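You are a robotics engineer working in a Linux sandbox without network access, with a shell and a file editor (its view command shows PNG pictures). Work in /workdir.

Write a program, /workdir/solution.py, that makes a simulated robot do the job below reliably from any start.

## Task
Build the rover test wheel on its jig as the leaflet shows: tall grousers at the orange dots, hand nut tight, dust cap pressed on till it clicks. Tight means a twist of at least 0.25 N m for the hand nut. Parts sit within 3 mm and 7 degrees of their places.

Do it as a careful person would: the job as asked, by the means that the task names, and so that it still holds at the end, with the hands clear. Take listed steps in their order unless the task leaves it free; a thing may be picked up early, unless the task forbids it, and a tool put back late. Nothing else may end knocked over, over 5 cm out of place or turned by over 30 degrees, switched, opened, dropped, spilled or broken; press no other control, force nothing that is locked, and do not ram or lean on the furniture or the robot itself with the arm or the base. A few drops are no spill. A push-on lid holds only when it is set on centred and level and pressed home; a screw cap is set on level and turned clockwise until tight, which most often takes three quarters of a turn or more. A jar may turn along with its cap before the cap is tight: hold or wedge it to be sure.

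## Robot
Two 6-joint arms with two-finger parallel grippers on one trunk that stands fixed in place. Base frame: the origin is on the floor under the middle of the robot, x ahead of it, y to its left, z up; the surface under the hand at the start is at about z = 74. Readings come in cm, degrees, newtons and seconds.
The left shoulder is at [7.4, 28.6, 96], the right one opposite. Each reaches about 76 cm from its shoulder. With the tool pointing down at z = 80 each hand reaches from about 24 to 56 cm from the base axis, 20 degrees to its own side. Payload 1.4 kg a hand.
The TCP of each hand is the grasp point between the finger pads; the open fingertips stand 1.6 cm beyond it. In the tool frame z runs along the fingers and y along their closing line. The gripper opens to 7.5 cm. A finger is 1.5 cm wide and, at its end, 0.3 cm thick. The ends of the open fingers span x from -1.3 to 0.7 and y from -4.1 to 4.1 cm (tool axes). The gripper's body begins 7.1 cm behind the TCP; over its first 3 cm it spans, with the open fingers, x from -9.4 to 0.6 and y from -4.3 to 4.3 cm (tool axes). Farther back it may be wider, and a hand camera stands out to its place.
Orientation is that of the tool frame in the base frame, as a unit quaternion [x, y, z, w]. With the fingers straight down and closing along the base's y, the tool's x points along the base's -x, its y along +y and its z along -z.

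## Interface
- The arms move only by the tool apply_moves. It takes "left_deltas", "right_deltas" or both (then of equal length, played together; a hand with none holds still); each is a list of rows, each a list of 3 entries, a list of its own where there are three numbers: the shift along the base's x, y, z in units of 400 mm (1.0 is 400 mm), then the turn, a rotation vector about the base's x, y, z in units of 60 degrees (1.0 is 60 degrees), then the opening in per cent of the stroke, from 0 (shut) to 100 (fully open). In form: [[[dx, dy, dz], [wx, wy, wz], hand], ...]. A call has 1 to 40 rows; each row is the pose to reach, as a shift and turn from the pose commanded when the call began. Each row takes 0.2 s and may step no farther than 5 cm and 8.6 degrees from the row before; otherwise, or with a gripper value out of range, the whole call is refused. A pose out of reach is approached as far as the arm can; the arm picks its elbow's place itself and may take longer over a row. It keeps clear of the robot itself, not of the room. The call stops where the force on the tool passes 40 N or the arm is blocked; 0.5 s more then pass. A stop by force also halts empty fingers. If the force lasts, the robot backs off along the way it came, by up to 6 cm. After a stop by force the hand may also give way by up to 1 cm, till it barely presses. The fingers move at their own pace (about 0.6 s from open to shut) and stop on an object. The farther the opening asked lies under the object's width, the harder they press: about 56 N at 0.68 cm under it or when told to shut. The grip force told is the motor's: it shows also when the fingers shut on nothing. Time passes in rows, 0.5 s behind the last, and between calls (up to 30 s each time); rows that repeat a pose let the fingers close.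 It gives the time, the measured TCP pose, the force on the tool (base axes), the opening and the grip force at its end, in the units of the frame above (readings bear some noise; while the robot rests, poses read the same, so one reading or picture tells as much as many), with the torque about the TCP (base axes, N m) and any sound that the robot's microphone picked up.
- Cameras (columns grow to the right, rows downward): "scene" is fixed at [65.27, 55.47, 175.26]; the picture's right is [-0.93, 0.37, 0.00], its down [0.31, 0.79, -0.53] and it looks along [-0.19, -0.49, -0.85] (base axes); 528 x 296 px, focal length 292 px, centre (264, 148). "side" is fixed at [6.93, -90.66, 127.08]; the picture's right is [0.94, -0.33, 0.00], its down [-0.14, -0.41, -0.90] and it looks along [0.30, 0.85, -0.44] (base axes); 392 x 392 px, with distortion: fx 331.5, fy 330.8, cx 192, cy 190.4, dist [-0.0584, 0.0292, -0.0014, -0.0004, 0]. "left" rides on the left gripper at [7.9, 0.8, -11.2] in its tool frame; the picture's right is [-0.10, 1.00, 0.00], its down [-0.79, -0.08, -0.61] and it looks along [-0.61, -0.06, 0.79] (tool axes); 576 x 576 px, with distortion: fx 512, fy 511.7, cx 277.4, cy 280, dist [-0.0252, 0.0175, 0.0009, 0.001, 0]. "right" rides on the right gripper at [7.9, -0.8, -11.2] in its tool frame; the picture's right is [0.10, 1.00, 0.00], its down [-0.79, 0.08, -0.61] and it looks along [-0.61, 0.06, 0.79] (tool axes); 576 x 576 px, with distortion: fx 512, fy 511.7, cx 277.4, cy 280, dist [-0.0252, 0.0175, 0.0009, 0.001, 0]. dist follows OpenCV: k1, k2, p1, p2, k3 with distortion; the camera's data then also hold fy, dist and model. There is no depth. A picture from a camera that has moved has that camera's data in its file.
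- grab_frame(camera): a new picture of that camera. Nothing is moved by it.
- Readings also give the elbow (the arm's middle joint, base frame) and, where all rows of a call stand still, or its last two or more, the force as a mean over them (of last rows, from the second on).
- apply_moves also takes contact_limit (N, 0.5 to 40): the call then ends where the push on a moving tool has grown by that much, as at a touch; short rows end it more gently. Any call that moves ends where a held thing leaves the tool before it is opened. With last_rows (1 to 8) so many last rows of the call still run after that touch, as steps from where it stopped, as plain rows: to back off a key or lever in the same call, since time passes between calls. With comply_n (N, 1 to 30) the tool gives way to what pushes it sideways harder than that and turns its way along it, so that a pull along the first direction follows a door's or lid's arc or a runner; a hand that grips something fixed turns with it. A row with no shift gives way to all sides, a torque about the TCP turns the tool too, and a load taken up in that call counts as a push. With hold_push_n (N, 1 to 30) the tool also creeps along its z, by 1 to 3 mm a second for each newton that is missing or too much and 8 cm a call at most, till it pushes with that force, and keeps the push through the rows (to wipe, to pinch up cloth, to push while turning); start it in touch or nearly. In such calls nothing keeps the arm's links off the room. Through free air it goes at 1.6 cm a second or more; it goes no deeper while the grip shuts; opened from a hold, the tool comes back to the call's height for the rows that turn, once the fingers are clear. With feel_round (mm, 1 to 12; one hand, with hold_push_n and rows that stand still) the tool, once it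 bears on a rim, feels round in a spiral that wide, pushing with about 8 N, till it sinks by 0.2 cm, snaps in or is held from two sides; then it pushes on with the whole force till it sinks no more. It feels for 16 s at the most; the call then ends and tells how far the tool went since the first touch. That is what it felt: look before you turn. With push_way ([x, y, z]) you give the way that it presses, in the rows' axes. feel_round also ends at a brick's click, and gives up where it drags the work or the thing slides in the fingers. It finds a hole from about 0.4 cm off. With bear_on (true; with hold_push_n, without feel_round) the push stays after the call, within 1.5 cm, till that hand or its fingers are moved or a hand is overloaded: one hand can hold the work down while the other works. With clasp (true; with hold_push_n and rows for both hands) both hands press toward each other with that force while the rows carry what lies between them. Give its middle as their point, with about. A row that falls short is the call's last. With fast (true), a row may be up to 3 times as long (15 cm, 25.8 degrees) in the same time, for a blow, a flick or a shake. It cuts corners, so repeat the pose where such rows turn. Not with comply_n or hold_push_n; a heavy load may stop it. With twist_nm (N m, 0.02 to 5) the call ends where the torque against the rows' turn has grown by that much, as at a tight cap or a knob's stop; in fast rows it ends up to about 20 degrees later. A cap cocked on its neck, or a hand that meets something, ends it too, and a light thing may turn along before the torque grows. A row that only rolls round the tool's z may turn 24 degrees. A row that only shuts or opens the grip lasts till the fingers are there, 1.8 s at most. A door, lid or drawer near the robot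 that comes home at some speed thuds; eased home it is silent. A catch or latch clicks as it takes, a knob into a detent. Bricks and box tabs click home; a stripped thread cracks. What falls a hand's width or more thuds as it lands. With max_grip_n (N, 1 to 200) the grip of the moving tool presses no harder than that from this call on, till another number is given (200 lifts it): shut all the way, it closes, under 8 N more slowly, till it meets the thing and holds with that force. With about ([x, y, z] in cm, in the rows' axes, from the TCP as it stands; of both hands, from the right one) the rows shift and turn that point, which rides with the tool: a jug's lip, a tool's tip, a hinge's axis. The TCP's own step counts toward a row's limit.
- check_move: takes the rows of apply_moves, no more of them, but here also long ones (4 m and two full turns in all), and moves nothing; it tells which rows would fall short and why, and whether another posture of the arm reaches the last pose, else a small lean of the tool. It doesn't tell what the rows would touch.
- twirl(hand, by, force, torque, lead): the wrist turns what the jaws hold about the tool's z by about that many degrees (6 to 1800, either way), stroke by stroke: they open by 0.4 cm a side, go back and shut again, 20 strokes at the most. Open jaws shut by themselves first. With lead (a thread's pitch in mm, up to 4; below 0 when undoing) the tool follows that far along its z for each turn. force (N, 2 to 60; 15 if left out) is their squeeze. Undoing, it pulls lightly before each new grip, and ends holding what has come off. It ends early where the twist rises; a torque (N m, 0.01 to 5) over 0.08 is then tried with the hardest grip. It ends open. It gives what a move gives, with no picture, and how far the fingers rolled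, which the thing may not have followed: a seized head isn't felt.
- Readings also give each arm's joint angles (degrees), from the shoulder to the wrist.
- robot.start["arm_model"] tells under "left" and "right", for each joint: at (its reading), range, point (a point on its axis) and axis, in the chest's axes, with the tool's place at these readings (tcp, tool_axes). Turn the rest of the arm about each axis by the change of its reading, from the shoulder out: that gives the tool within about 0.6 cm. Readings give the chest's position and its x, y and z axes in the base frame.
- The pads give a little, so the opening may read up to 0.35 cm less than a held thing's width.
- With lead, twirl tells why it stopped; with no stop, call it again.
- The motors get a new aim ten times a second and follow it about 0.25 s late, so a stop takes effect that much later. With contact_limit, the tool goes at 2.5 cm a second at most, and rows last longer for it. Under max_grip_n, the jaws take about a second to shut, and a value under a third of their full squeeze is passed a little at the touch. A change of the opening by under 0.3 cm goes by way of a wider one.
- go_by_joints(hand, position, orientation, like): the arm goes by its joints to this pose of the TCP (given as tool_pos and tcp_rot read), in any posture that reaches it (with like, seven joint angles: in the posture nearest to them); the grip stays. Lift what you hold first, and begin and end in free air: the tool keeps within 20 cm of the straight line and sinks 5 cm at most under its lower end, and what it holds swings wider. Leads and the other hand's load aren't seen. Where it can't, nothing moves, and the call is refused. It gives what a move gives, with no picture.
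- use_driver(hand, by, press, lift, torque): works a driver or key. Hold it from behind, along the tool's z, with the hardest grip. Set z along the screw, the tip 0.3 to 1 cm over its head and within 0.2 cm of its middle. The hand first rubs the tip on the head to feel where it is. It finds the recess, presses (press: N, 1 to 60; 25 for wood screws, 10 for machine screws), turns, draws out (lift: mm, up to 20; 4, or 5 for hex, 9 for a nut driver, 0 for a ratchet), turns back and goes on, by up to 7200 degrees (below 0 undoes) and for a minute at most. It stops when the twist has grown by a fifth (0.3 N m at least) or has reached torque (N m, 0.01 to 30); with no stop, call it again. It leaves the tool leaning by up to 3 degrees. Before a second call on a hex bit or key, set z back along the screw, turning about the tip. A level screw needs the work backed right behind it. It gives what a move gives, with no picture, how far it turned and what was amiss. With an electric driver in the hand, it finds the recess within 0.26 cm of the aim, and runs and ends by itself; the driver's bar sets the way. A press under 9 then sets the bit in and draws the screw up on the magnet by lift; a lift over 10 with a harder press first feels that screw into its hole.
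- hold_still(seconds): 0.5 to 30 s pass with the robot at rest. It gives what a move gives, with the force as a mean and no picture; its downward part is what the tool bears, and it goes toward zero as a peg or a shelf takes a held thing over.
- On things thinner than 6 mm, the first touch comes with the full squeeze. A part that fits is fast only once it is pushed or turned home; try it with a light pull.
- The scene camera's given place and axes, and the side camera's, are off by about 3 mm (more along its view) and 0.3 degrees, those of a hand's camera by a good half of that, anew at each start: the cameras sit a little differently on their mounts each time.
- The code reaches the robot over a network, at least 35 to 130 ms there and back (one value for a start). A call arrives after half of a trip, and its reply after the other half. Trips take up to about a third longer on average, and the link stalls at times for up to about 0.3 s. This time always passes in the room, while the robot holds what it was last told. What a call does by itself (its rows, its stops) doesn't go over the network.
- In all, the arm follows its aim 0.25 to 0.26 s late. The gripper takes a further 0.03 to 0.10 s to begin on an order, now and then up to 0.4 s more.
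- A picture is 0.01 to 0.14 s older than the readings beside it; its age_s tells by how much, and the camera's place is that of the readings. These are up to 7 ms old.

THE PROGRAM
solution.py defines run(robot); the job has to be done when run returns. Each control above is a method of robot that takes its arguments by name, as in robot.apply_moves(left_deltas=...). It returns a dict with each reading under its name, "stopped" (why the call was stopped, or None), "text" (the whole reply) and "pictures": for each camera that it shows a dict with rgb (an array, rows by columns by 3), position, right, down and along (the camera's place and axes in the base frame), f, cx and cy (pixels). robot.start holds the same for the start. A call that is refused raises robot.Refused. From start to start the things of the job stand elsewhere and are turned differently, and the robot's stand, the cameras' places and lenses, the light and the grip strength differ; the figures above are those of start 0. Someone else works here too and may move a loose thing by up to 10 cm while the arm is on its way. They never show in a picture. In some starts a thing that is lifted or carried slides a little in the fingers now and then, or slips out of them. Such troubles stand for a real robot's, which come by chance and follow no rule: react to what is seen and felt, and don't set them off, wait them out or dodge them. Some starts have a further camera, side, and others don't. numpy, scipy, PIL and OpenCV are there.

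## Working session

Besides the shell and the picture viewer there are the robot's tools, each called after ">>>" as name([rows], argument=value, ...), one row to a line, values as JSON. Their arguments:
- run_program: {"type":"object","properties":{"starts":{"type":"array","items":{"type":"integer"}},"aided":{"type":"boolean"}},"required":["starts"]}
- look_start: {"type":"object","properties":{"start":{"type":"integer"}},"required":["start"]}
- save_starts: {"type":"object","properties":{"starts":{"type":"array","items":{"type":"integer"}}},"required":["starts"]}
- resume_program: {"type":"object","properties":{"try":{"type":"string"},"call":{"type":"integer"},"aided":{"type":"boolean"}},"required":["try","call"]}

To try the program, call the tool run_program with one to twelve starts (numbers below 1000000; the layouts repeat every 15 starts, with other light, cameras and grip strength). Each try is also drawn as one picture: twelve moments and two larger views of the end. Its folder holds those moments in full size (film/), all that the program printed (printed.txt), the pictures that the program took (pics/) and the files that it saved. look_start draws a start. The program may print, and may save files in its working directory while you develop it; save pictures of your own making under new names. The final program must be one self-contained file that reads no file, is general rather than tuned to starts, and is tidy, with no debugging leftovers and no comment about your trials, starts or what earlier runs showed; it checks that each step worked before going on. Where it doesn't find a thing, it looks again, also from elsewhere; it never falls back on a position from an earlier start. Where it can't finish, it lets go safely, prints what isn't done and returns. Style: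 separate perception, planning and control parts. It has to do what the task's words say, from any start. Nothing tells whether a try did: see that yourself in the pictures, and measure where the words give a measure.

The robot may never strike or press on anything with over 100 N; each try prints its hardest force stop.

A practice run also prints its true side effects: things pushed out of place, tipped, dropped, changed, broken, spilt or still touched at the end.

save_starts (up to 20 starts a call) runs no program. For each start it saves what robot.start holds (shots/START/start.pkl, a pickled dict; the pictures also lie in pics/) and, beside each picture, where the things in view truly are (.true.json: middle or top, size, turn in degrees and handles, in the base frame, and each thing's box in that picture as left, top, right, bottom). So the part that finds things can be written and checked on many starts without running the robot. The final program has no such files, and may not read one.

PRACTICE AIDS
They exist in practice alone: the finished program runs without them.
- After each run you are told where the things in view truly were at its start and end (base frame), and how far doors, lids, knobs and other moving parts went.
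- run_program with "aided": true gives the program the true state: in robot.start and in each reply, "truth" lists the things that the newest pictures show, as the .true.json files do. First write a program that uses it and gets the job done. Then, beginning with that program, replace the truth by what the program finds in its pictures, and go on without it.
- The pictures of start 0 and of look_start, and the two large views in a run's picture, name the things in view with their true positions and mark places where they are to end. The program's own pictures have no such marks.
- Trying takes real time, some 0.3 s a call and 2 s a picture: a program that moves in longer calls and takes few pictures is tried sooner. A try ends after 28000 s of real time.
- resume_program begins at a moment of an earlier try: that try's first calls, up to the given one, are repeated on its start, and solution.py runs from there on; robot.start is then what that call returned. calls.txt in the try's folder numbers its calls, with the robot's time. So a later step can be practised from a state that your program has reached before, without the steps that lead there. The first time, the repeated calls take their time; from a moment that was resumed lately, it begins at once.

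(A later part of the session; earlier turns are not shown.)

```bash
cd /workdir; wc -l src/*.py; ls runs | tail -8; grep "DROP\|TROUBLE\|GIVE UP\|STOP" runs/023*/notes.txt | cut -c1-220 | head -90
```

```text
   164 src/a_geometry.py
   122 src/b_robot.py
   263 src/c_parts.py
   337 src/d_vision.py
   535 src/e_bench.py
   492 src/f_planning.py
   207 src/g_control.py
   595 src/h_task.py
  2715 total
022_start2
022_start4
022_start6
022_start7
023_start0
023_start2
023_start4
023_start6
runs/023_start0/notes.txt:[58 t174 cpu58] DROP hub spacer 4 [42.08 -1.46 95.29] jig [45.43 -1.75] [([40.0, 0.5, 77.2], 0)]
runs/023_start0/notes.txt:[58 t174 cpu58] TROUBLE injected
runs/023_start0/notes.txt:[87 t225 cpu64] DROP wheel drum 2 [42.81 32.6  94.52] jig [45.43 -1.75] [([47.8, 36.7, 78.0], 0)]
runs/023_start0/notes.txt:[87 t225 cpu64] TROUBLE injected
runs/023_start0/notes.txt:[215 t449 cpu84] DROP short grouser 3 [ 40.25 -12.41  91.07] jig [45.44 -1.74] [([43.1, -15.2, 76.0], 90)]
runs/023_start0/notes.txt:[215 t449 cpu84] TROUBLE injected
runs/023_start0/notes.txt:[263 t537 cpu93] DROP short grouser 2 [ 34.7  -15.61  91.17] jig [45.44 -1.75] [([39.2, -17.3, 76.0], 90)]
runs/023_start0/notes.txt:[263 t537 cpu93] TROUBLE injected
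runs/023_start0/notes.txt:[356 t706 cpu111] DROP washer 4 [47.81 -6.58 91.65] jig [45.44 -1.75] [([51.4, -10.8, 75.3], 0)]
runs/023_start0/notes.txt:[356 t706 cpu111] TROUBLE injected
runs/023_start0/notes.txt:[365 t744 cpu140] TROUBLE the washer has moved
runs/023_start0/notes.txt:[369 t757 cpu149] TROUBLE the washer is not where it was
runs/023_start0/notes.txt:[381 t818 cpu184] TROUBLE the washer is not where it was
runs/023_start0/notes.txt:[387 t836 cpu190] TROUBLE the washer is not where it was
runs/023_start0/notes.txt:[395 t856 cpu198] TROUBLE the washer is not where it was
runs/023_start0/notes.txt:[401 t870 cpu201] TROUBLE the washer is not where it was
runs/023_start0/notes.txt:[407 t882 cpu206] TROUBLE the washer is not where it was
runs/023_start0/notes.txt:[413 t896 cpu212] TROUBLE the washer is not where it was
runs/023_start0/notes.txt:[421 t925 cpu233] GIVE UP the washer does not get to its place
runs/023_start0/notes.txt:[488 t1154 cpu237] STOP stopped in row 20 (right hand): the held thing left the tool; the commanded pose is now the measured one []
runs/023_start2/notes.txt:[59 t169 cpu64] DROP hub spacer 2 [59.58  1.41 89.  ] jig [55.52 -6.76] [([61.3, 3.3, 75.8], 0)]
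runs/023_start2/notes.txt:[59 t169 cpu64] TROUBLE injected
runs/023_start2/notes.txt:[144 t328 cpu81] DROP tall grouser 5 [49.33  2.65 92.87] jig [55.51 -6.77] [([49.9, 5.0, 77.8], 0)]
runs/023_start2/notes.txt:[144 t328 cpu81] TROUBLE injected
runs/023_start2/notes.txt:[329 t646 cpu114] TROUBLE the hand nut has slipped out of the fingers
runs/023_start2/notes.txt:[342 t666 cpu116] DROP hand nut 1 [ 54.87 -21.62  87.35] jig [55.49 -6.78] [([54.6, -24.3, 75.9], 0)]
runs/023_start2/notes.txt:[342 t666 cpu116] TROUBLE injected
runs/023_start2/notes.txt:[355 t686 cpu118] DROP hand nut 5 [ 55.4  -10.08  91.92] jig [55.49 -6.78] [([56.0, -11.9, 84.5], 5)]
runs/023_start2/notes.txt:[355 t686 cpu118] TROUBLE injected
runs/023_start2/notes.txt:[446 t952 cpu130] STOP stopped in row 3 (right hand): the torque grew by the amount asked; the commanded pose is now the measured one []
runs/023_start4/notes.txt:[93 t242 cpu67] DROP tall grouser 6 [32.78  0.27 91.84] jig [45.44 -1.74] [([35.0, -2.6, 77.6], 29)]
runs/023_start4/notes.txt:[93 t242 cpu67] TROUBLE injected
runs/023_start4/notes.txt:[152 t366 cpu82] DROP tall grouser 4 [42.09  7.81 94.02] jig [45.43 -1.75] [([44.2, 13.9, 75.5], 90)]
runs/023_start4/notes.txt:[152 t366 cpu82] TROUBLE injected
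runs/023_start4/notes.txt:[181 t437 cpu97] TROUBLE the fingers missed the tall grouser
runs/023_start4/notes.txt:[187 t457 cpu108] TROUBLE the dust cap is not where it was
runs/023_start4/notes.txt:[206 t495 cpu116] STOP stopped in row 14 (left hand): the force on the tool passed its limit at 40 N (the readings are from after the stop); the commanded pose is now the measured one []
runs/023_start4/notes.txt:[206 t495 cpu116] TROUBLE the left arm was stopped: stopped in row 14 (left hand): the force on the tool passed its limit at 40 N (the readings are from after the stop); the commanded pose is no
runs/023_start4/notes.txt:[225 t530 cpu124] STOP stopped in row 14 (left hand): the force on the tool passed its limit at 40 N (the readings are from after the stop); the commanded pose is now the measured one []
runs/023_start4/notes.txt:[225 t530 cpu124] TROUBLE the left arm was stopped: stopped in row 14 (left hand): the force on the tool passed its limit at 40 N (the readings are from after the stop); the commanded pose is no
runs/023_start4/notes.txt:[286 t645 cpu148] TROUBLE no grip
runs/023_start4/notes.txt:[289 t658 cpu159] TROUBLE no grip
runs/023_start4/notes.txt:[291 t673 cpu171] TROUBLE no grip
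runs/023_start4/notes.txt:[294 t693 cpu185] TROUBLE no grip
runs/023_start4/notes.txt:[296 t710 cpu193] GIVE UP the tall grouser does not get to its place
runs/023_start4/notes.txt:[422 t938 cpu215] DROP washer 3 [49.4  -9.91 90.22] jig [45.43 -1.74] [([50.4, -11.7, 75.3], 0)]
runs/023_start4/notes.txt:[422 t938 cpu215] TROUBLE injected
runs/023_start4/notes.txt:[426 t943 cpu228] TROUBLE no grip
runs/023_start4/notes.txt:[428 t959 cpu240] TROUBLE no grip
runs/023_start4/notes.txt:[441 t999 cpu246] DROP washer 7 [50.41 -8.05 90.54] jig [45.43 -1.74] [([52.4, -9.5, 75.3], 0)]
runs/023_start4/notes.txt:[441 t999 cpu246] TROUBLE injected
runs/023_start4/notes.txt:[448 t1027 cpu266] TROUBLE the washer has moved
runs/023_start4/notes.txt:[450 t1040 cpu274] TROUBLE no grip
runs/023_start4/notes.txt:[453 t1056 cpu281] GIVE UP the washer does not get to its place
runs/023_start4/notes.txt:[497 t1198 cpu285] STOP stopped in row 20 (right hand): the torque grew by the amount asked; the commanded pose is now the measured one []
runs/023_start4/notes.txt:[522 t1270 cpu285] STOP stopped in row 2 (right hand): the torque grew by the amount asked; the commanded pose is now the measured one []
runs/023_start4/notes.txt:[534 t1295 cpu286] STOP stopped in row 20 (right hand): the held thing left the tool; the commanded pose is now the measured one []
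runs/023_start6/notes.txt:[71 t204 cpu64] TROUBLE the fingers do not get down to the wheel drum
runs/023_start6/notes.txt:[84 t225 cpu66] DROP wheel drum 9 [ 39.34  17.3  111.48] jig [45.49  3.37] [([49.3, 17.6, 79.0], 6)]
runs/023_start6/notes.txt:[84 t225 cpu66] TROUBLE injected
runs/023_start6/notes.txt:[114 t282 cpu76] DROP tall grouser 1 [32.07  9.33 90.67] jig [45.48  3.37] [([29.8, 11.3, 77.8], 0)]
runs/023_start6/notes.txt:[114 t282 cpu76] TROUBLE injected
runs/023_start6/notes.txt:[181 t402 cpu86] DROP tall grouser 2 [27.92 22.54 86.44] jig [45.48  3.36] [([28.1, 21.4, 76.2], 90)]
runs/023_start6/notes.txt:[181 t402 cpu86] TROUBLE injected
runs/023_start6/notes.txt:[219 t484 cpu103] TROUBLE the tall grouser has moved
runs/023_start6/notes.txt:[260 t554 cpu108] DROP short grouser 6 [38.3  -2.84 92.26] jig [45.48  3.36] [([43.8, -7.6, 76.0], 90)]
runs/023_start6/notes.txt:[260 t554 cpu108] TROUBLE injected
runs/023_start6/notes.txt:[274 t584 cpu114] DROP short grouser 7 [51.17  8.26 95.39] jig [45.48  3.36] [([50.1, 7.5, 76.9], 90)]
runs/023_start6/notes.txt:[274 t584 cpu114] TROUBLE injected
runs/023_start6/notes.txt:[345 t719 cpu143] TROUBLE no grip
runs/023_start6/notes.txt:[389 t831 cpu162] TROUBLE no grip
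runs/023_start6/notes.txt:[412 t897 cpu176] TROUBLE no grip
runs/023_start6/notes.txt:[433 t949 cpu186] TROUBLE no grip
runs/023_start6/notes.txt:[454 t1004 cpu197] TROUBLE no grip
runs/023_start6/notes.txt:[476 t1060 cpu202] GIVE UP the short grouser does not get to its place
runs/023_start6/notes.txt:[502 t1104 cpu206] DROP washer 5 [46.98 -0.07 92.33] jig [45.47  3.37] [([48.7, -2.4, 84.2], 9)]
runs/023_start6/notes.txt:[502 t1104 cpu206] TROUBLE injected
```

```bash
cd /workdir; cat src/h_task.py
```

```text
# ======================================================================================
# The task: getting about and finding things
# ======================================================================================

FULL_GRIP = 200


class Workplace:
    """The robot at its bench: it knows where things are and gets its hands there."""

    SURVEY_VIEWS, SEARCH_VIEWS = 14, 30

    def __init__(self, robot):
        self.link = Link(robot)
        jig_pose = self.rough_jig_pose()
        self.calibration = Calibration(robot.start, jig_pose)
        self.bench = Bench(jig_pose)
        self.eyes = Eyes(self.calibration, self.bench)
        self.arms = [Arm(self.link, side, self.calibration) for side in SIDES]
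        self.planner, self.lookout = Planner(self.bench, self.arms), None
        self.empty = {shape: list(seats) for shape, seats in STEPS.items()}

    @property
    def wanted(self):
        return {shape: len(seats) for shape, seats in self.empty.items()}

    def rough_jig_pose(self):
        """The likeliest place of the jig in any camera's picture."""
        chart, guesses = Chart((22, 78), (-40, 40), 0.5), []
        pictures = self.link.readings["pictures"]
        for again, camera in itertools.product((False, True), ("scene", "left", "right", "side")):
            if camera in pictures:
                view = View(self.link.picture(camera) if again else pictures[camera])
                guesses += guess_flat(view, JIG, chart, MAT_Z, count=1)
                if guesses and guesses[-1][0] > 0.55:
                    break
        if not guesses:
            raise Trouble("the jig is not to be seen")
        return max(guesses, key=lambda guess: guess[0])[1]

    def travel(self, arm, tool, opening=None):
        """Takes a hand to a pose by a free way, with the other arm out of the way."""
        self.park(self.planner.other(arm))
        self.go(arm, arm.reachable(tool), opening)

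    def go(self, arm, goal, opening=None, ignore=(), onward=(), trust=1.0):
        width = arm.opening if opening is None else max(opening, arm.opening)
        path, room = self.planner.route(arm, goal, width, ignore)
        arm.go(goal, path, np.maximum(1.4 * room, 1.5), opening, onward, trust)

    def park(self, arm):
        home = np.array([20.0 * SIDES[arm.side], 2, -2, 75, 0, 0])
        if norm(arm.joints - home) > 10:
            self.go(arm, home)

    def nearest_arm(self, point):
        return min(self.arms, key=lambda arm: norm(arm.chain.base[:2, 3] - point[:2]))

    def view_from(self, arm, tool):
        """A view from the empty hand at a pose, or from as far as it gets."""
        with contextlib.suppress(Trouble):
            self.travel(arm, tool, STROKE)
        return arm.look()

    def face(self, arm, thing, away, choice):
        """Turns a hand's camera on a thing; later choices look from other sides. Tells whether it could."""
        tools = self.planner.viewpoints(arm, thing.middle, away, tilt=-25)
        if not len(tools):
            return False
        corners = np.unique(thing.shape.corners.round(1), axis=0)
        others = [other for other in self.bench.things if other is not thing]
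        shown = np.array([in_sight(eye, thing, corners, others, 0.0).mean() for eye in (tools @ arm.camera)[:, :3, 3]])
        tools = tools[shown >= 0.8 * shown.max()]
        self.travel(arm, self.planner.spread_out(arm, tools[:25], choice + 1)[-1], None if arm.held else STROKE)
        return True

    def calibrate(self, arm):
        """Learns an arm's errors from views of the bare jig."""
        sighted, camera = 0, None
        for away in (31, 38, 27):
            tools = self.planner.viewpoints(arm, self.bench.jig.pose[:3, 3] + (0, 0, 4), away, tilt=-20)
            tools = tools[tools[:, 2, 3] > MAT_Z + STUD_TOP + 4]
            for tool in self.planner.spread_out(arm, tools[:60], 4) if len(tools) else ():
                view = self.view_from(arm, tool)
                if camera is None:
                    camera = camera_on_hand(view)
                    arm.camera = view.camera = arm.camera if camera is None else camera
                    self.calibration.place(view)
                if self.eyes.sight_jig(view):
                    sighted += 1
                    self.eyes.sight_holders(view)
            if sighted >= 3:
                return
        if not sighted:
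            raise Trouble(f"the {arm.side} hand's camera does not find the jig")

    def roam(self, count, place=None):
        """So many views of the bench, one by one; the first ones show the place, if one is given."""
        for arm, tool in itertools.islice(self.lookout.tour(place), count):
            view = self.view_from(arm, tool)
            self.eyes.sight_holders(view)
            yield view

    def survey(self):
        """Learns the arms' errors, looks over the whole bench and takes stock of the loose parts."""
        for arm in self.arms[::-1]:
            self.calibrate(arm)
        self.lookout, views = Lookout(self.planner), []
        for view in self.roam(self.SURVEY_VIEWS):
            for fit in (self.eyes.spot_flat(view, shape) for shape in (DRUM, COVER)):
                if fit and fit.seen > 0.5:
                    self.eyes.learn_level(view, fit)
            views.append(view)
        for view in views:
            self.calibration.place(view)
        self.eyes.reseat()
        self.eyes.take_stock(views, self.wanted)
        note("survey", [(shape.name, len(self.bench.find(shape))) for shape in STEPS if self.missing(shape)])
        self.search(STEPS)

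    def missing(self, shape):
        return len(self.bench.find(shape)) < self.wanted[shape]

    def search(self, shapes, place=None):
        """Looks for the parts of these shapes that are missing, first round the place, if one is given."""
        views = self.roam(self.SEARCH_VIEWS, place)
        while any(map(self.missing, shapes)) and (view := next(views, None)):
            for shape in filter(self.missing, shapes):
                self.eyes.sight_kind(view, shape)
            note("search", [(shape.name, len(self.bench.find(shape))) for shape in shapes if self.missing(shape)])

    def standing(self, arm, thing, highest, expected=0.0):
        """How much higher than expected a part stands on the jig, seen from here or from elsewhere; or None."""
        heights = []
        for choice in range(4):
            arm = self.nearest_arm(thing.middle) if choice else arm
            with contextlib.suppress(Trouble):
                if choice == 0 or self.face(arm, thing, 22, choice - 1):
                    view = arm.look()
                    self.eyes.sight_wheel(view)
                    height = self.eyes.sight_seated(view, thing, highest)
                    heights += [] if height is None else [height - expected]
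            if len(heights) > 1 or (heights and heights[0] < SEATED):
                break
        return min(heights, default=None)


# ======================================================================================
# The task: the nut
# ======================================================================================

class NutDriver:
    """Turns the nut down with one hand, stroke by stroke, and measures the twist that it bears."""

    # The running grip slips before the twist can do harm. The twist aimed at leaves room for the joints' friction.
    RUNNING_GRIP, SNUG_TWIST, TIGHT_TWIST = 40, 0.15, 0.55
    MOST_TURNS, MOST_TRIES = 12, 6

    def __init__(self, place, nut):
        self.place, self.nut = place, nut
        self.arm, self.grip, self.first, self.last = place.planner.best_stroke()
        self.height, self.snug, self.idle = THREAD_LENGTH, False, [0.12]

    @property
    def axis(self):
        return self.place.bench.jig.pose[:3, 3]

    @property
    def yaw(self):
        return self.first + wrap(yaw_of(self.arm.tool @ inv(self.grip.pose)) - self.first + 90) - 90

    @property
    def twist(self):
        return self.arm.twist(self.axis) - np.median(self.idle)

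    def tool(self, yaw, lift=0.0):
        return shift(*self.axis) @ shift(z=NUT_Z + self.height + lift) @ turn(Z, yaw) @ self.grip.pose

    def swing(self, start, end, lift):
        yaws = np.linspace(start, end, 3 + int(abs(end - start) / 8))
        return list(self.arm.reachable([self.tool(yaw, lift) for yaw in yaws]))

    def reach_down(self):
        """Brings the open fingers down beside the nut, by sight."""
        arm, eyes = self.arm, self.place.eyes
        self.place.travel(arm, self.tool(self.first, 2.8), self.grip.opening)
        view = arm.look()
        eyes.sight_wheel(view)
        height = eyes.sight_seated(view, self.nut, STUD_TOP - NUT_Z)
        self.height = self.height if height is None else max(height, 0.0)
        note(" screw", arm.side, self.first, self.last, tilt_of(self.grip.pose), self.height)
        hover = self.tool(self.first, 1.5)
        arm.go(arm.reachable(hover), onward=arm.straight(hover, self.tool(self.first), 0.6), trust=0.5)

    def take_hold(self, force):
        self.arm.set_opening(0.0, max_grip_n=force)
        if not self.grip.holds(self.arm.opening):
            raise Trouble("the fingers missed the nut")

    def run_down(self):
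        """Turns the nut through a stroke, or till it is snug."""
        self.take_hold(self.RUNNING_GRIP)
        try:
            self.arm.follow(self.swing(self.yaw, self.last, -0.25), trust=0.0, twist_nm=self.SNUG_TWIST)
        except Stopped:
            self.snug = True
            return
        self.snug = self.twist > self.SNUG_TWIST
        if not self.snug:
            self.idle.append(self.arm.twist(self.axis))
        note("  stroke", self.height, self.arm.twist(self.axis), (inv(self.place.bench.jig.pose) @ self.arm.tool @ inv(self.grip.pose))[:3, 3], self.arm.reading("grip_force"))

    def twist_home(self):
        """Turns the snug nut on, little by little. Gives the twist if it gets tight, else None."""
        self.take_hold(FULL_GRIP)
        twists = []
        for yaw in np.arange(self.yaw - 2, self.last, -2.0):
            self.arm.follow([self.arm.reachable(self.tool(yaw, -0.1))] * 2, trust=0.0)
            twists.append(self.twist)
            note("  twist", yaw, twists[-1], self.arm.reading("ft_torque"), self.arm.reading("grip_force"))
            # One reading may be far too high, so the twist has to last for three steps.
            if len(twists) >= 3 and min(twists[-3:]) >= self.TIGHT_TWIST:
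                return min(twists[-3:])
            if len(twists) >= 6 and np.median(twists[-3:]) < self.SNUG_TWIST:
                self.snug = False
                break
        return None

    def swing_back(self):
        yaw = self.yaw
        self.height = max(self.height - THREAD_PITCH * (self.first - yaw) / 360, 0.0)
        rows = [self.arm.reachable(self.tool(yaw))] * 2 + self.swing(yaw, self.first, 0.1)
        self.arm.follow(rows, self.grip.opening, trust=0.5)

    def screw(self):
        self.reach_down()
        for _ in range(math.ceil(360 * self.MOST_TURNS / (self.first - self.last))):
            if not self.snug:
                self.run_down()
            if self.snug and self.yaw > self.last + 14:
                twist = self.twist_home()
                if twist:
                    return twist
            if self.snug or self.yaw < self.last + 30:
                self.swing_back()
        raise Trouble("the nut does not get tight")

    def tighten(self):
        """Gives the twist (N m) that the tight nut has borne."""
        for tries_left in reversed(range(self.MOST_TRIES)):
            try:
                return self.screw()
            except Trouble as trouble:
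                note("TROUBLE", trouble)
                if not tries_left:
                    raise
            finally:
                self.arm.follow([self.arm.joints] * 2, self.grip.opening, trust=0.0)
                self.arm.lift(4.0)


# ======================================================================================
# The task: the leaflet's steps
# ======================================================================================

class Job(Workplace):
    """Takes the parts up one by one, puts them on the jig and sees that they are there."""

    MOST_SETBACKS = 8
    # The camera is least sure of depth, so a part is tried this far beyond its seat along the line of sight.
    GROUSER_AIMS, AXLE_AIMS = (0.04, 0.2, -0.13, 0.04, 0.3), (0.0, -0.25, 0.25)

    def __init__(self, robot):
        super().__init__(robot)
        self.twist, self.doubts = None, []

    # ----- taking parts up and setting them down

    def inspect(self, move):
        """Looks at the part of a transfer from close by, till it is seen where the hand expects it."""
        arm, thing = move.arm, move.source.thing
        room = self.planner.room_at(arm, thing.pose @ move.taken, move.grip.opening, [thing])
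        for _ in range(3):
            expected = thing.pose
            self.travel(arm, self.planner.look_before(arm, expected @ move.taken, thing), STROKE)
            view = arm.look()
            self.eyes.sight_holders(view)
            if thing not in self.eyes.sight_kind(view, thing.shape, thing.middle):
                self.bench.forget(thing)
                raise Trouble(f"the {thing.shape.name} is not where it was")
            change = offset(inv(expected) @ thing.pose)
            note("pick", arm.side, thing.shape.name, thing.middle, "change", change, "cost", move.cost, "seat" if move.target.seat else "stage")
            if self.planner.room_at(arm, thing.pose @ move.taken, move.grip.opening, [thing]) < min(room - 0.25, 0.1):
                raise Trouble(f"the {thing.shape.name} has moved")
            if norm(change[:3]) < 2.0 and norm(change[3:]) < 15:
                return

    def pick(self, move):
        """Takes up the part of a transfer where it is seen to lie."""
        self.inspect(move)
        arm, thing, grip = move.arm, move.source.thing, move.grip
        grasp = thing.pose @ move.taken
        hover = shift(z=move.source.rise) @ grasp
        descent = arm.straight(hover, shift(z=-grip.press) @ grasp, 1.2)
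        arm.set_opening(grip.opening)
        self.go(arm, arm.reachable(hover), None, [thing], descent, trust=0.0)
        miss = (inv(arm.tool) @ grasp @ shift(*PAD))[:3, 3] - PAD
        if norm(miss) > 1.0:
            raise Trouble(f"the fingers do not get down to the {thing.shape.name}")
        arm.set_opening(0.0, max_grip_n=FULL_GRIP)
        note(" miss", miss, "width", arm.opening, grip.width)
        self.bench.forget(thing)
        if not grip.holds(arm.opening):
            raise Trouble(f"the fingers missed the {thing.shape.name}")
        arm.held, arm.bearing = Thing(thing.shape, shift(miss[X], 0, miss[Z]) @ inv(grip.pose)), True
        arm.lift(move.source.rise)
        self.check_held(arm, grip)

    def check_held(self, arm, grip):
        """Sees how the held part sits in the fingers. Gives the view, and the part as it blocks the sight."""
        view = arm.look()
        if not grip.holds(arm.opening):
            raise Trouble(f"the {arm.held.shape.name} has slipped out of the fingers")
        self.eyes.sight_held(view, arm.held)
        return view, [Thing(arm.held.shape, view.tool @ arm.held.pose)]

    def release(self, arm, grip, rise, resting=True):
        """Lets the held part go and draws the hand up."""
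        if resting:
            arm.set_bearing(False)
        arm.set_opening(grip.opening)
        arm.held = None
        with contextlib.suppress(Stopped):
            arm.lift(rise)

    def set_down(self, arm, grip, goal):
        """Sets the held part down at a pose on the bench."""
        self.travel(arm, shift(z=3.0) @ self.planner.resting_tool(arm, grip, goal))
        self.eyes.sight_holders(*self.check_held(arm, grip))
        tool = self.planner.resting_tool(arm, grip, goal)
        hover, rest = shift(z=1.5) @ tool, shift(z=-0.3) @ tool
        arm.go(arm.reachable(hover), onward=arm.straight(hover, rest, 0.5), trust=0.0)
        note(" set down", offset(inv(goal) @ arm.tool @ arm.held.pose))
        self.bench.loose.append(Thing(arm.held.shape, shift(*(arm.tool @ arm.held.pose - goal)[:2, 3]) @ goal))
        self.release(arm, grip, 4.0)

    def recover(self, move):
        """Frees the hand after a transfer has failed; a part that it still holds is set down."""
        arm = move.arm
        for tries_left in (2, 1, 0):
            try:
                if not (arm.held and move.grip.holds(arm.opening)):
                    arm.held = None
                    arm.set_opening(max(move.grip.opening, arm.opening))
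                    arm.lift(4.0)
                    return
                foot = transform(arm.tool @ arm.held.pose, arm.held.shape.corners)[:, Z].min()
                on_jig = norm((arm.tool - self.bench.jig.pose)[:2, 3]) < 12
                arm.lift(max(MAT_Z + STUD_TOP + 1 - foot, 0.5) if on_jig else 2.0)
                self.set_down(arm, move.grip, self.planner.refuge(move) if tries_left else move.origin)
                return
            except Trouble as trouble:
                note("TROUBLE", trouble)
                if not tries_left:
                    raise

    # ----- putting parts on the jig

    def approach(self, move):
        """Brings the held part over its seat, and both into sight. The spacer and the drum may hide the jig."""
        arm, seat = move.arm, move.target.seat
        for choice in range(3):
            if choice and self.face(arm, self.bench.landmark, 26, choice - 1):
                self.eyes.sight_wheel(*self.check_held(arm, move.grip))
            self.travel(arm, shift(z=seat.clear) @ self.bench.seat_pose(seat) @ move.twin @ inv(arm.held.pose))
            if self.eyes.sight_wheel(*self.check_held(arm, move.grip)) or seat.shape in (SPACER, DRUM):
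                return

    def align(self, move, beyond):
        """Lines the held part up by sight, so far beyond its seat. Gives the pose that it is aimed at."""
        arm, seat = move.arm, move.target.seat
        self.approach(move)
        for count in range(5):
            if count == 1:
                self.eyes.sight_wheel(*self.check_held(arm, move.grip))
            goal = self.bench.seat_pose(seat) @ move.twin
            if count < 2: truly(self, arm, goal)
            goal = shift(*beyond * unit((goal - arm.tool @ arm.camera)[:2, 3])) @ goal
            if self.planner.room_at(arm, shift(z=move.target.drop) @ goal @ inv(arm.held.pose), arm.opening) < -0.3:
                raise Trouble(f"the {seat.shape.name} sits badly in the fingers")
            hover = shift(z=seat.clear) @ goal
            error = offset(inv(hover) @ arm.tool @ arm.held.pose)
            note("  err", error)
            if norm(error[:2]) < seat.play and norm(error[3:]) < 1.5:
                break
            arm.go(arm.reachable(hover @ inv(arm.held.pose)), trust=0.6)
        return goal

    def lower(self, arm, goal, height, step, trust=0.0):
        """Lowers the held part toward a height over the goal."""
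        wanted = shift(z=height) @ goal
        arm.slide(wanted @ inv(arm.held.pose), step, trust)
        note(" lower", height, offset(inv(wanted) @ arm.tool @ arm.held.pose))

    def feel(self, arm, goal, height, radii):
        """Circles round the goal with a light push, so that the held part may slip into its guide."""
        angles = np.arange(0, 1080, 45.0)
        circles = [shift(radius * math.cos(angle * RAD), radius * math.sin(angle * RAD), height)
                   for radius, angle in zip(np.linspace(*radii, len(angles)), angles)]
        tools = np.array(circles + [shift(z=height)] * 2) @ goal @ inv(arm.held.pose)
        arm.follow(list(arm.reachable(tools)), trust=0.0)
        note(" FEEL", radii, offset(inv(shift(z=height) @ goal) @ arm.tool @ arm.held.pose))

    def sink(self, arm, goal, height, step, enough, feeling=True):
        """Lowers the held part toward a height, feeling about if need be. Tells whether it got low enough."""
        def sunk():
            error = (arm.tool @ arm.held.pose - goal)[:3, 3]
            return self.link.clicked or (error[Z] < enough and norm(error[:2]) < 0.6)

        self.lower(arm, goal, height, step)
        for radii in ((0.25, 0.5), (0.5, 0.8)) if feeling else ():
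            if not sunk():
                reached = (arm.tool @ arm.held.pose - goal)[Z, 3]
                self.feel(arm, goal, max(height, reached - 1.0), radii)
                if height < reached - 1.0:
                    self.lower(arm, goal, height, step)
        return sunk()

    def enter(self, arm, seat, goal):
        """Lowers the held part into the mouth of its guide. Tells whether it went in."""
        if seat.clear > seat.entry + 2:
            self.lower(arm, goal, seat.entry + 0.8, 1.2, trust=0.7)
        slotted = seat.shape in GROUSERS
        sunk = self.sink(arm, goal, seat.entry - 1.2, 0.4, seat.entry - 0.6, feeling=not slotted)
        outside = slotted and (inv(self.bench.seat_pose(seat)) @ arm.tool @ arm.held.pose)[X, 3] > 0.35
        return sunk and not outside

    def insert(self, move):
        """Threads the held part on to its guide and takes it down to where it is let go."""
        arm, seat, drop = move.arm, move.target.seat, move.target.drop
        self.link.sounds.clear()
        for beyond in self.GROUSER_AIMS if seat.shape in GROUSERS else self.AXLE_AIMS:
            goal = self.align(move, beyond)
            if self.enter(arm, seat, goal):
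                if seat.shape is CAP:
                    if self.click_home(arm):
                        return
                elif self.sink(arm, goal, drop or -0.4, 0.9, drop + 1.0 if drop else SEATED):
                    return
            arm.lift(max(seat.clear - (arm.tool @ arm.held.pose - goal)[Z, 3], 0.5))
        raise Trouble(f"the {seat.shape.name} does not go in")

    def click_home(self, arm):
        """Presses the held cap down, harder and harder, till it clicks. Tells whether it did."""
        for force in range(4, 29, 4):
            if self.link.clicked or not arm.press(force):
                break
            note(" press", force, (inv(self.bench.jig.pose) @ arm.tool @ arm.held.pose)[:3, 3], tilt_of(arm.tool @ arm.held.pose), arm.reading("ft_force"))
        arm.press(0.0)
        return self.link.clicked

    def work_down(self, move):
        """Takes hold of a part that has stuck where it was let go, and works it down."""
        arm, grip, drop = move.arm, move.grip, move.target.drop
        goal = self.bench.seat_pose(move.target.seat) @ move.twin
        self.travel(arm, shift(z=drop + 3.0) @ goal @ grip.pose, grip.opening)
        arm.slide(shift(z=drop) @ goal @ grip.pose, 0.8)
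        arm.set_opening(0.0, max_grip_n=FULL_GRIP)
        arm.held, arm.bearing = Thing(move.target.seat.shape, inv(grip.pose)), False
        try:
            self.feel(arm, goal, drop - 0.5, (0.3, 0.1))
        finally:
            self.release(arm, grip, 4.0)

    def mount(self, move):
        """Brings the held part to its seat and sees that it is there."""
        arm, seat, drop = move.arm, move.target.seat, move.target.drop
        self.insert(move)
        self.release(arm, move.grip, min(seat.clear - drop, 7.0), resting=not drop)
        thing = Thing(seat.shape, self.bench.jig.pose @ seat.pose, seat.pose)
        self.bench.mounted.append(thing)
        expected = THREAD_LENGTH if seat.shape is NUT else 0.0
        height = self.standing(arm, thing, seat.entry, expected)
        note(" STANDING", height)
        if height is None:
            self.eyes.fallen.add(seat.shape)
            self.search([seat.shape], thing.middle)
            if not self.missing(seat.shape):
                self.bench.mounted.remove(thing)
                raise Trouble(f"the {seat.shape.name} has fallen off")
        self.empty[seat.shape].remove(seat)
        if height is not None and height > SEATED and seat.shape is not CAP:
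            with contextlib.suppress(Trouble):
                self.work_down(move)
            height = self.standing(arm, thing, seat.entry, expected)
            note(" STANDING", height)
        if height is None or height > SEATED:
            self.doubts.append(f"a {seat.shape.name} is not seen to sit in its place")

    def tighten(self):
        nut = self.bench.find(NUT, self.bench.mounted)[0]
        driver = NutDriver(self, nut)
        self.twist = driver.tighten()
        height = self.standing(driver.arm, nut, STUD_TOP - NUT_Z)
        note(" STANDING", height)
        if height is None or height > SEATED:
            self.doubts.append("the hand nut is tight, but not seen to be down on the washer")

    # ----- the leaflet

    def carry_out(self, move):
        """Makes a transfer. Tells whether it went well; if not, the hand is freed and the part is looked for."""
        try:
            self.pick(move)
            if move.target.seat:
                self.mount(move)
            else:
                self.set_down(move.arm, move.grip, move.target.pose @ move.twin)
            return True
        except Trouble as trouble:
            note("TROUBLE", trouble)
            place = move.arm.tool[:3, 3]
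            self.planner.shun(move)
            self.eyes.fallen.add(move.source.thing.shape)
            self.recover(move)
            self.search([move.source.thing.shape], place)
            return False

    def install(self, shape):
        """Fills all seats for parts of one shape."""
        setbacks = 0
        while self.empty[shape]:
            if setbacks > self.MOST_SETBACKS:
                raise Trouble(f"the {shape.name} does not get to its place")
            if not self.bench.find(shape):
                self.search([shape], self.bench.jig.middle)
            if not self.bench.find(shape):
                raise Trouble(f"no {shape.name} is to be found")
            move = self.planner.next_transfer(self.empty[shape])
            if move is None:
                # No grip suits the parts as they are thought to lie, so they are looked at afresh.
                note("TROUBLE no grip")
                place = self.bench.find(shape)[0].middle
                for thing in self.bench.find(shape):
                    self.bench.forget(thing)
                self.search([shape], place)
                setbacks += 2
            elif self.carry_out(move):
                setbacks = 0 if move.target.seat else setbacks + 0.5
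            else:
                setbacks += 1

    def build(self):
        self.survey()
        for shape in STEPS:
            self.install(shape)
            if shape is NUT:
                self.tighten()

    def withdraw(self):
        """Takes both hands clear. A part that is still held is lowered on to what lies below it."""
        for arm in self.arms:
            if arm.held:
                foot = transform(arm.tool @ arm.held.pose, arm.held.shape.corners)[:, Z].min()
                with contextlib.suppress(Trouble):
                    arm.slide(shift(z=MAT_Z - foot) @ arm.tool, 0.5, contact_limit=15)
                arm.set_opening(min(arm.opening + 1.5, STROKE))
                arm.held = None
            for rise in (0.0, 8.0):
                with contextlib.suppress(Trouble):
                    if rise:
                        arm.lift(rise)
                    self.park(arm)
                    break

    def report(self):
        undone = [f"{count} x {shape.name} not fitted" for shape, count in self.wanted.items() if count]
        undone += ["the hand nut is not tight"] * (self.twist is None) + self.doubts
        if undone:
            return "Not done: " + "; ".join(undone) + "."
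        return f"The wheel is built: the hand nut bore {self.twist:.2f} N m and the dust cap clicked."


def run(robot):
    job = None
    try:
        job = Job(robot)
        job.build()
    except Trouble as trouble:
        print(f"Stopped: {trouble}.")
    if job:
        job.withdraw()
    print(job.report() if job else "Not done: the wheel is not begun.")
```

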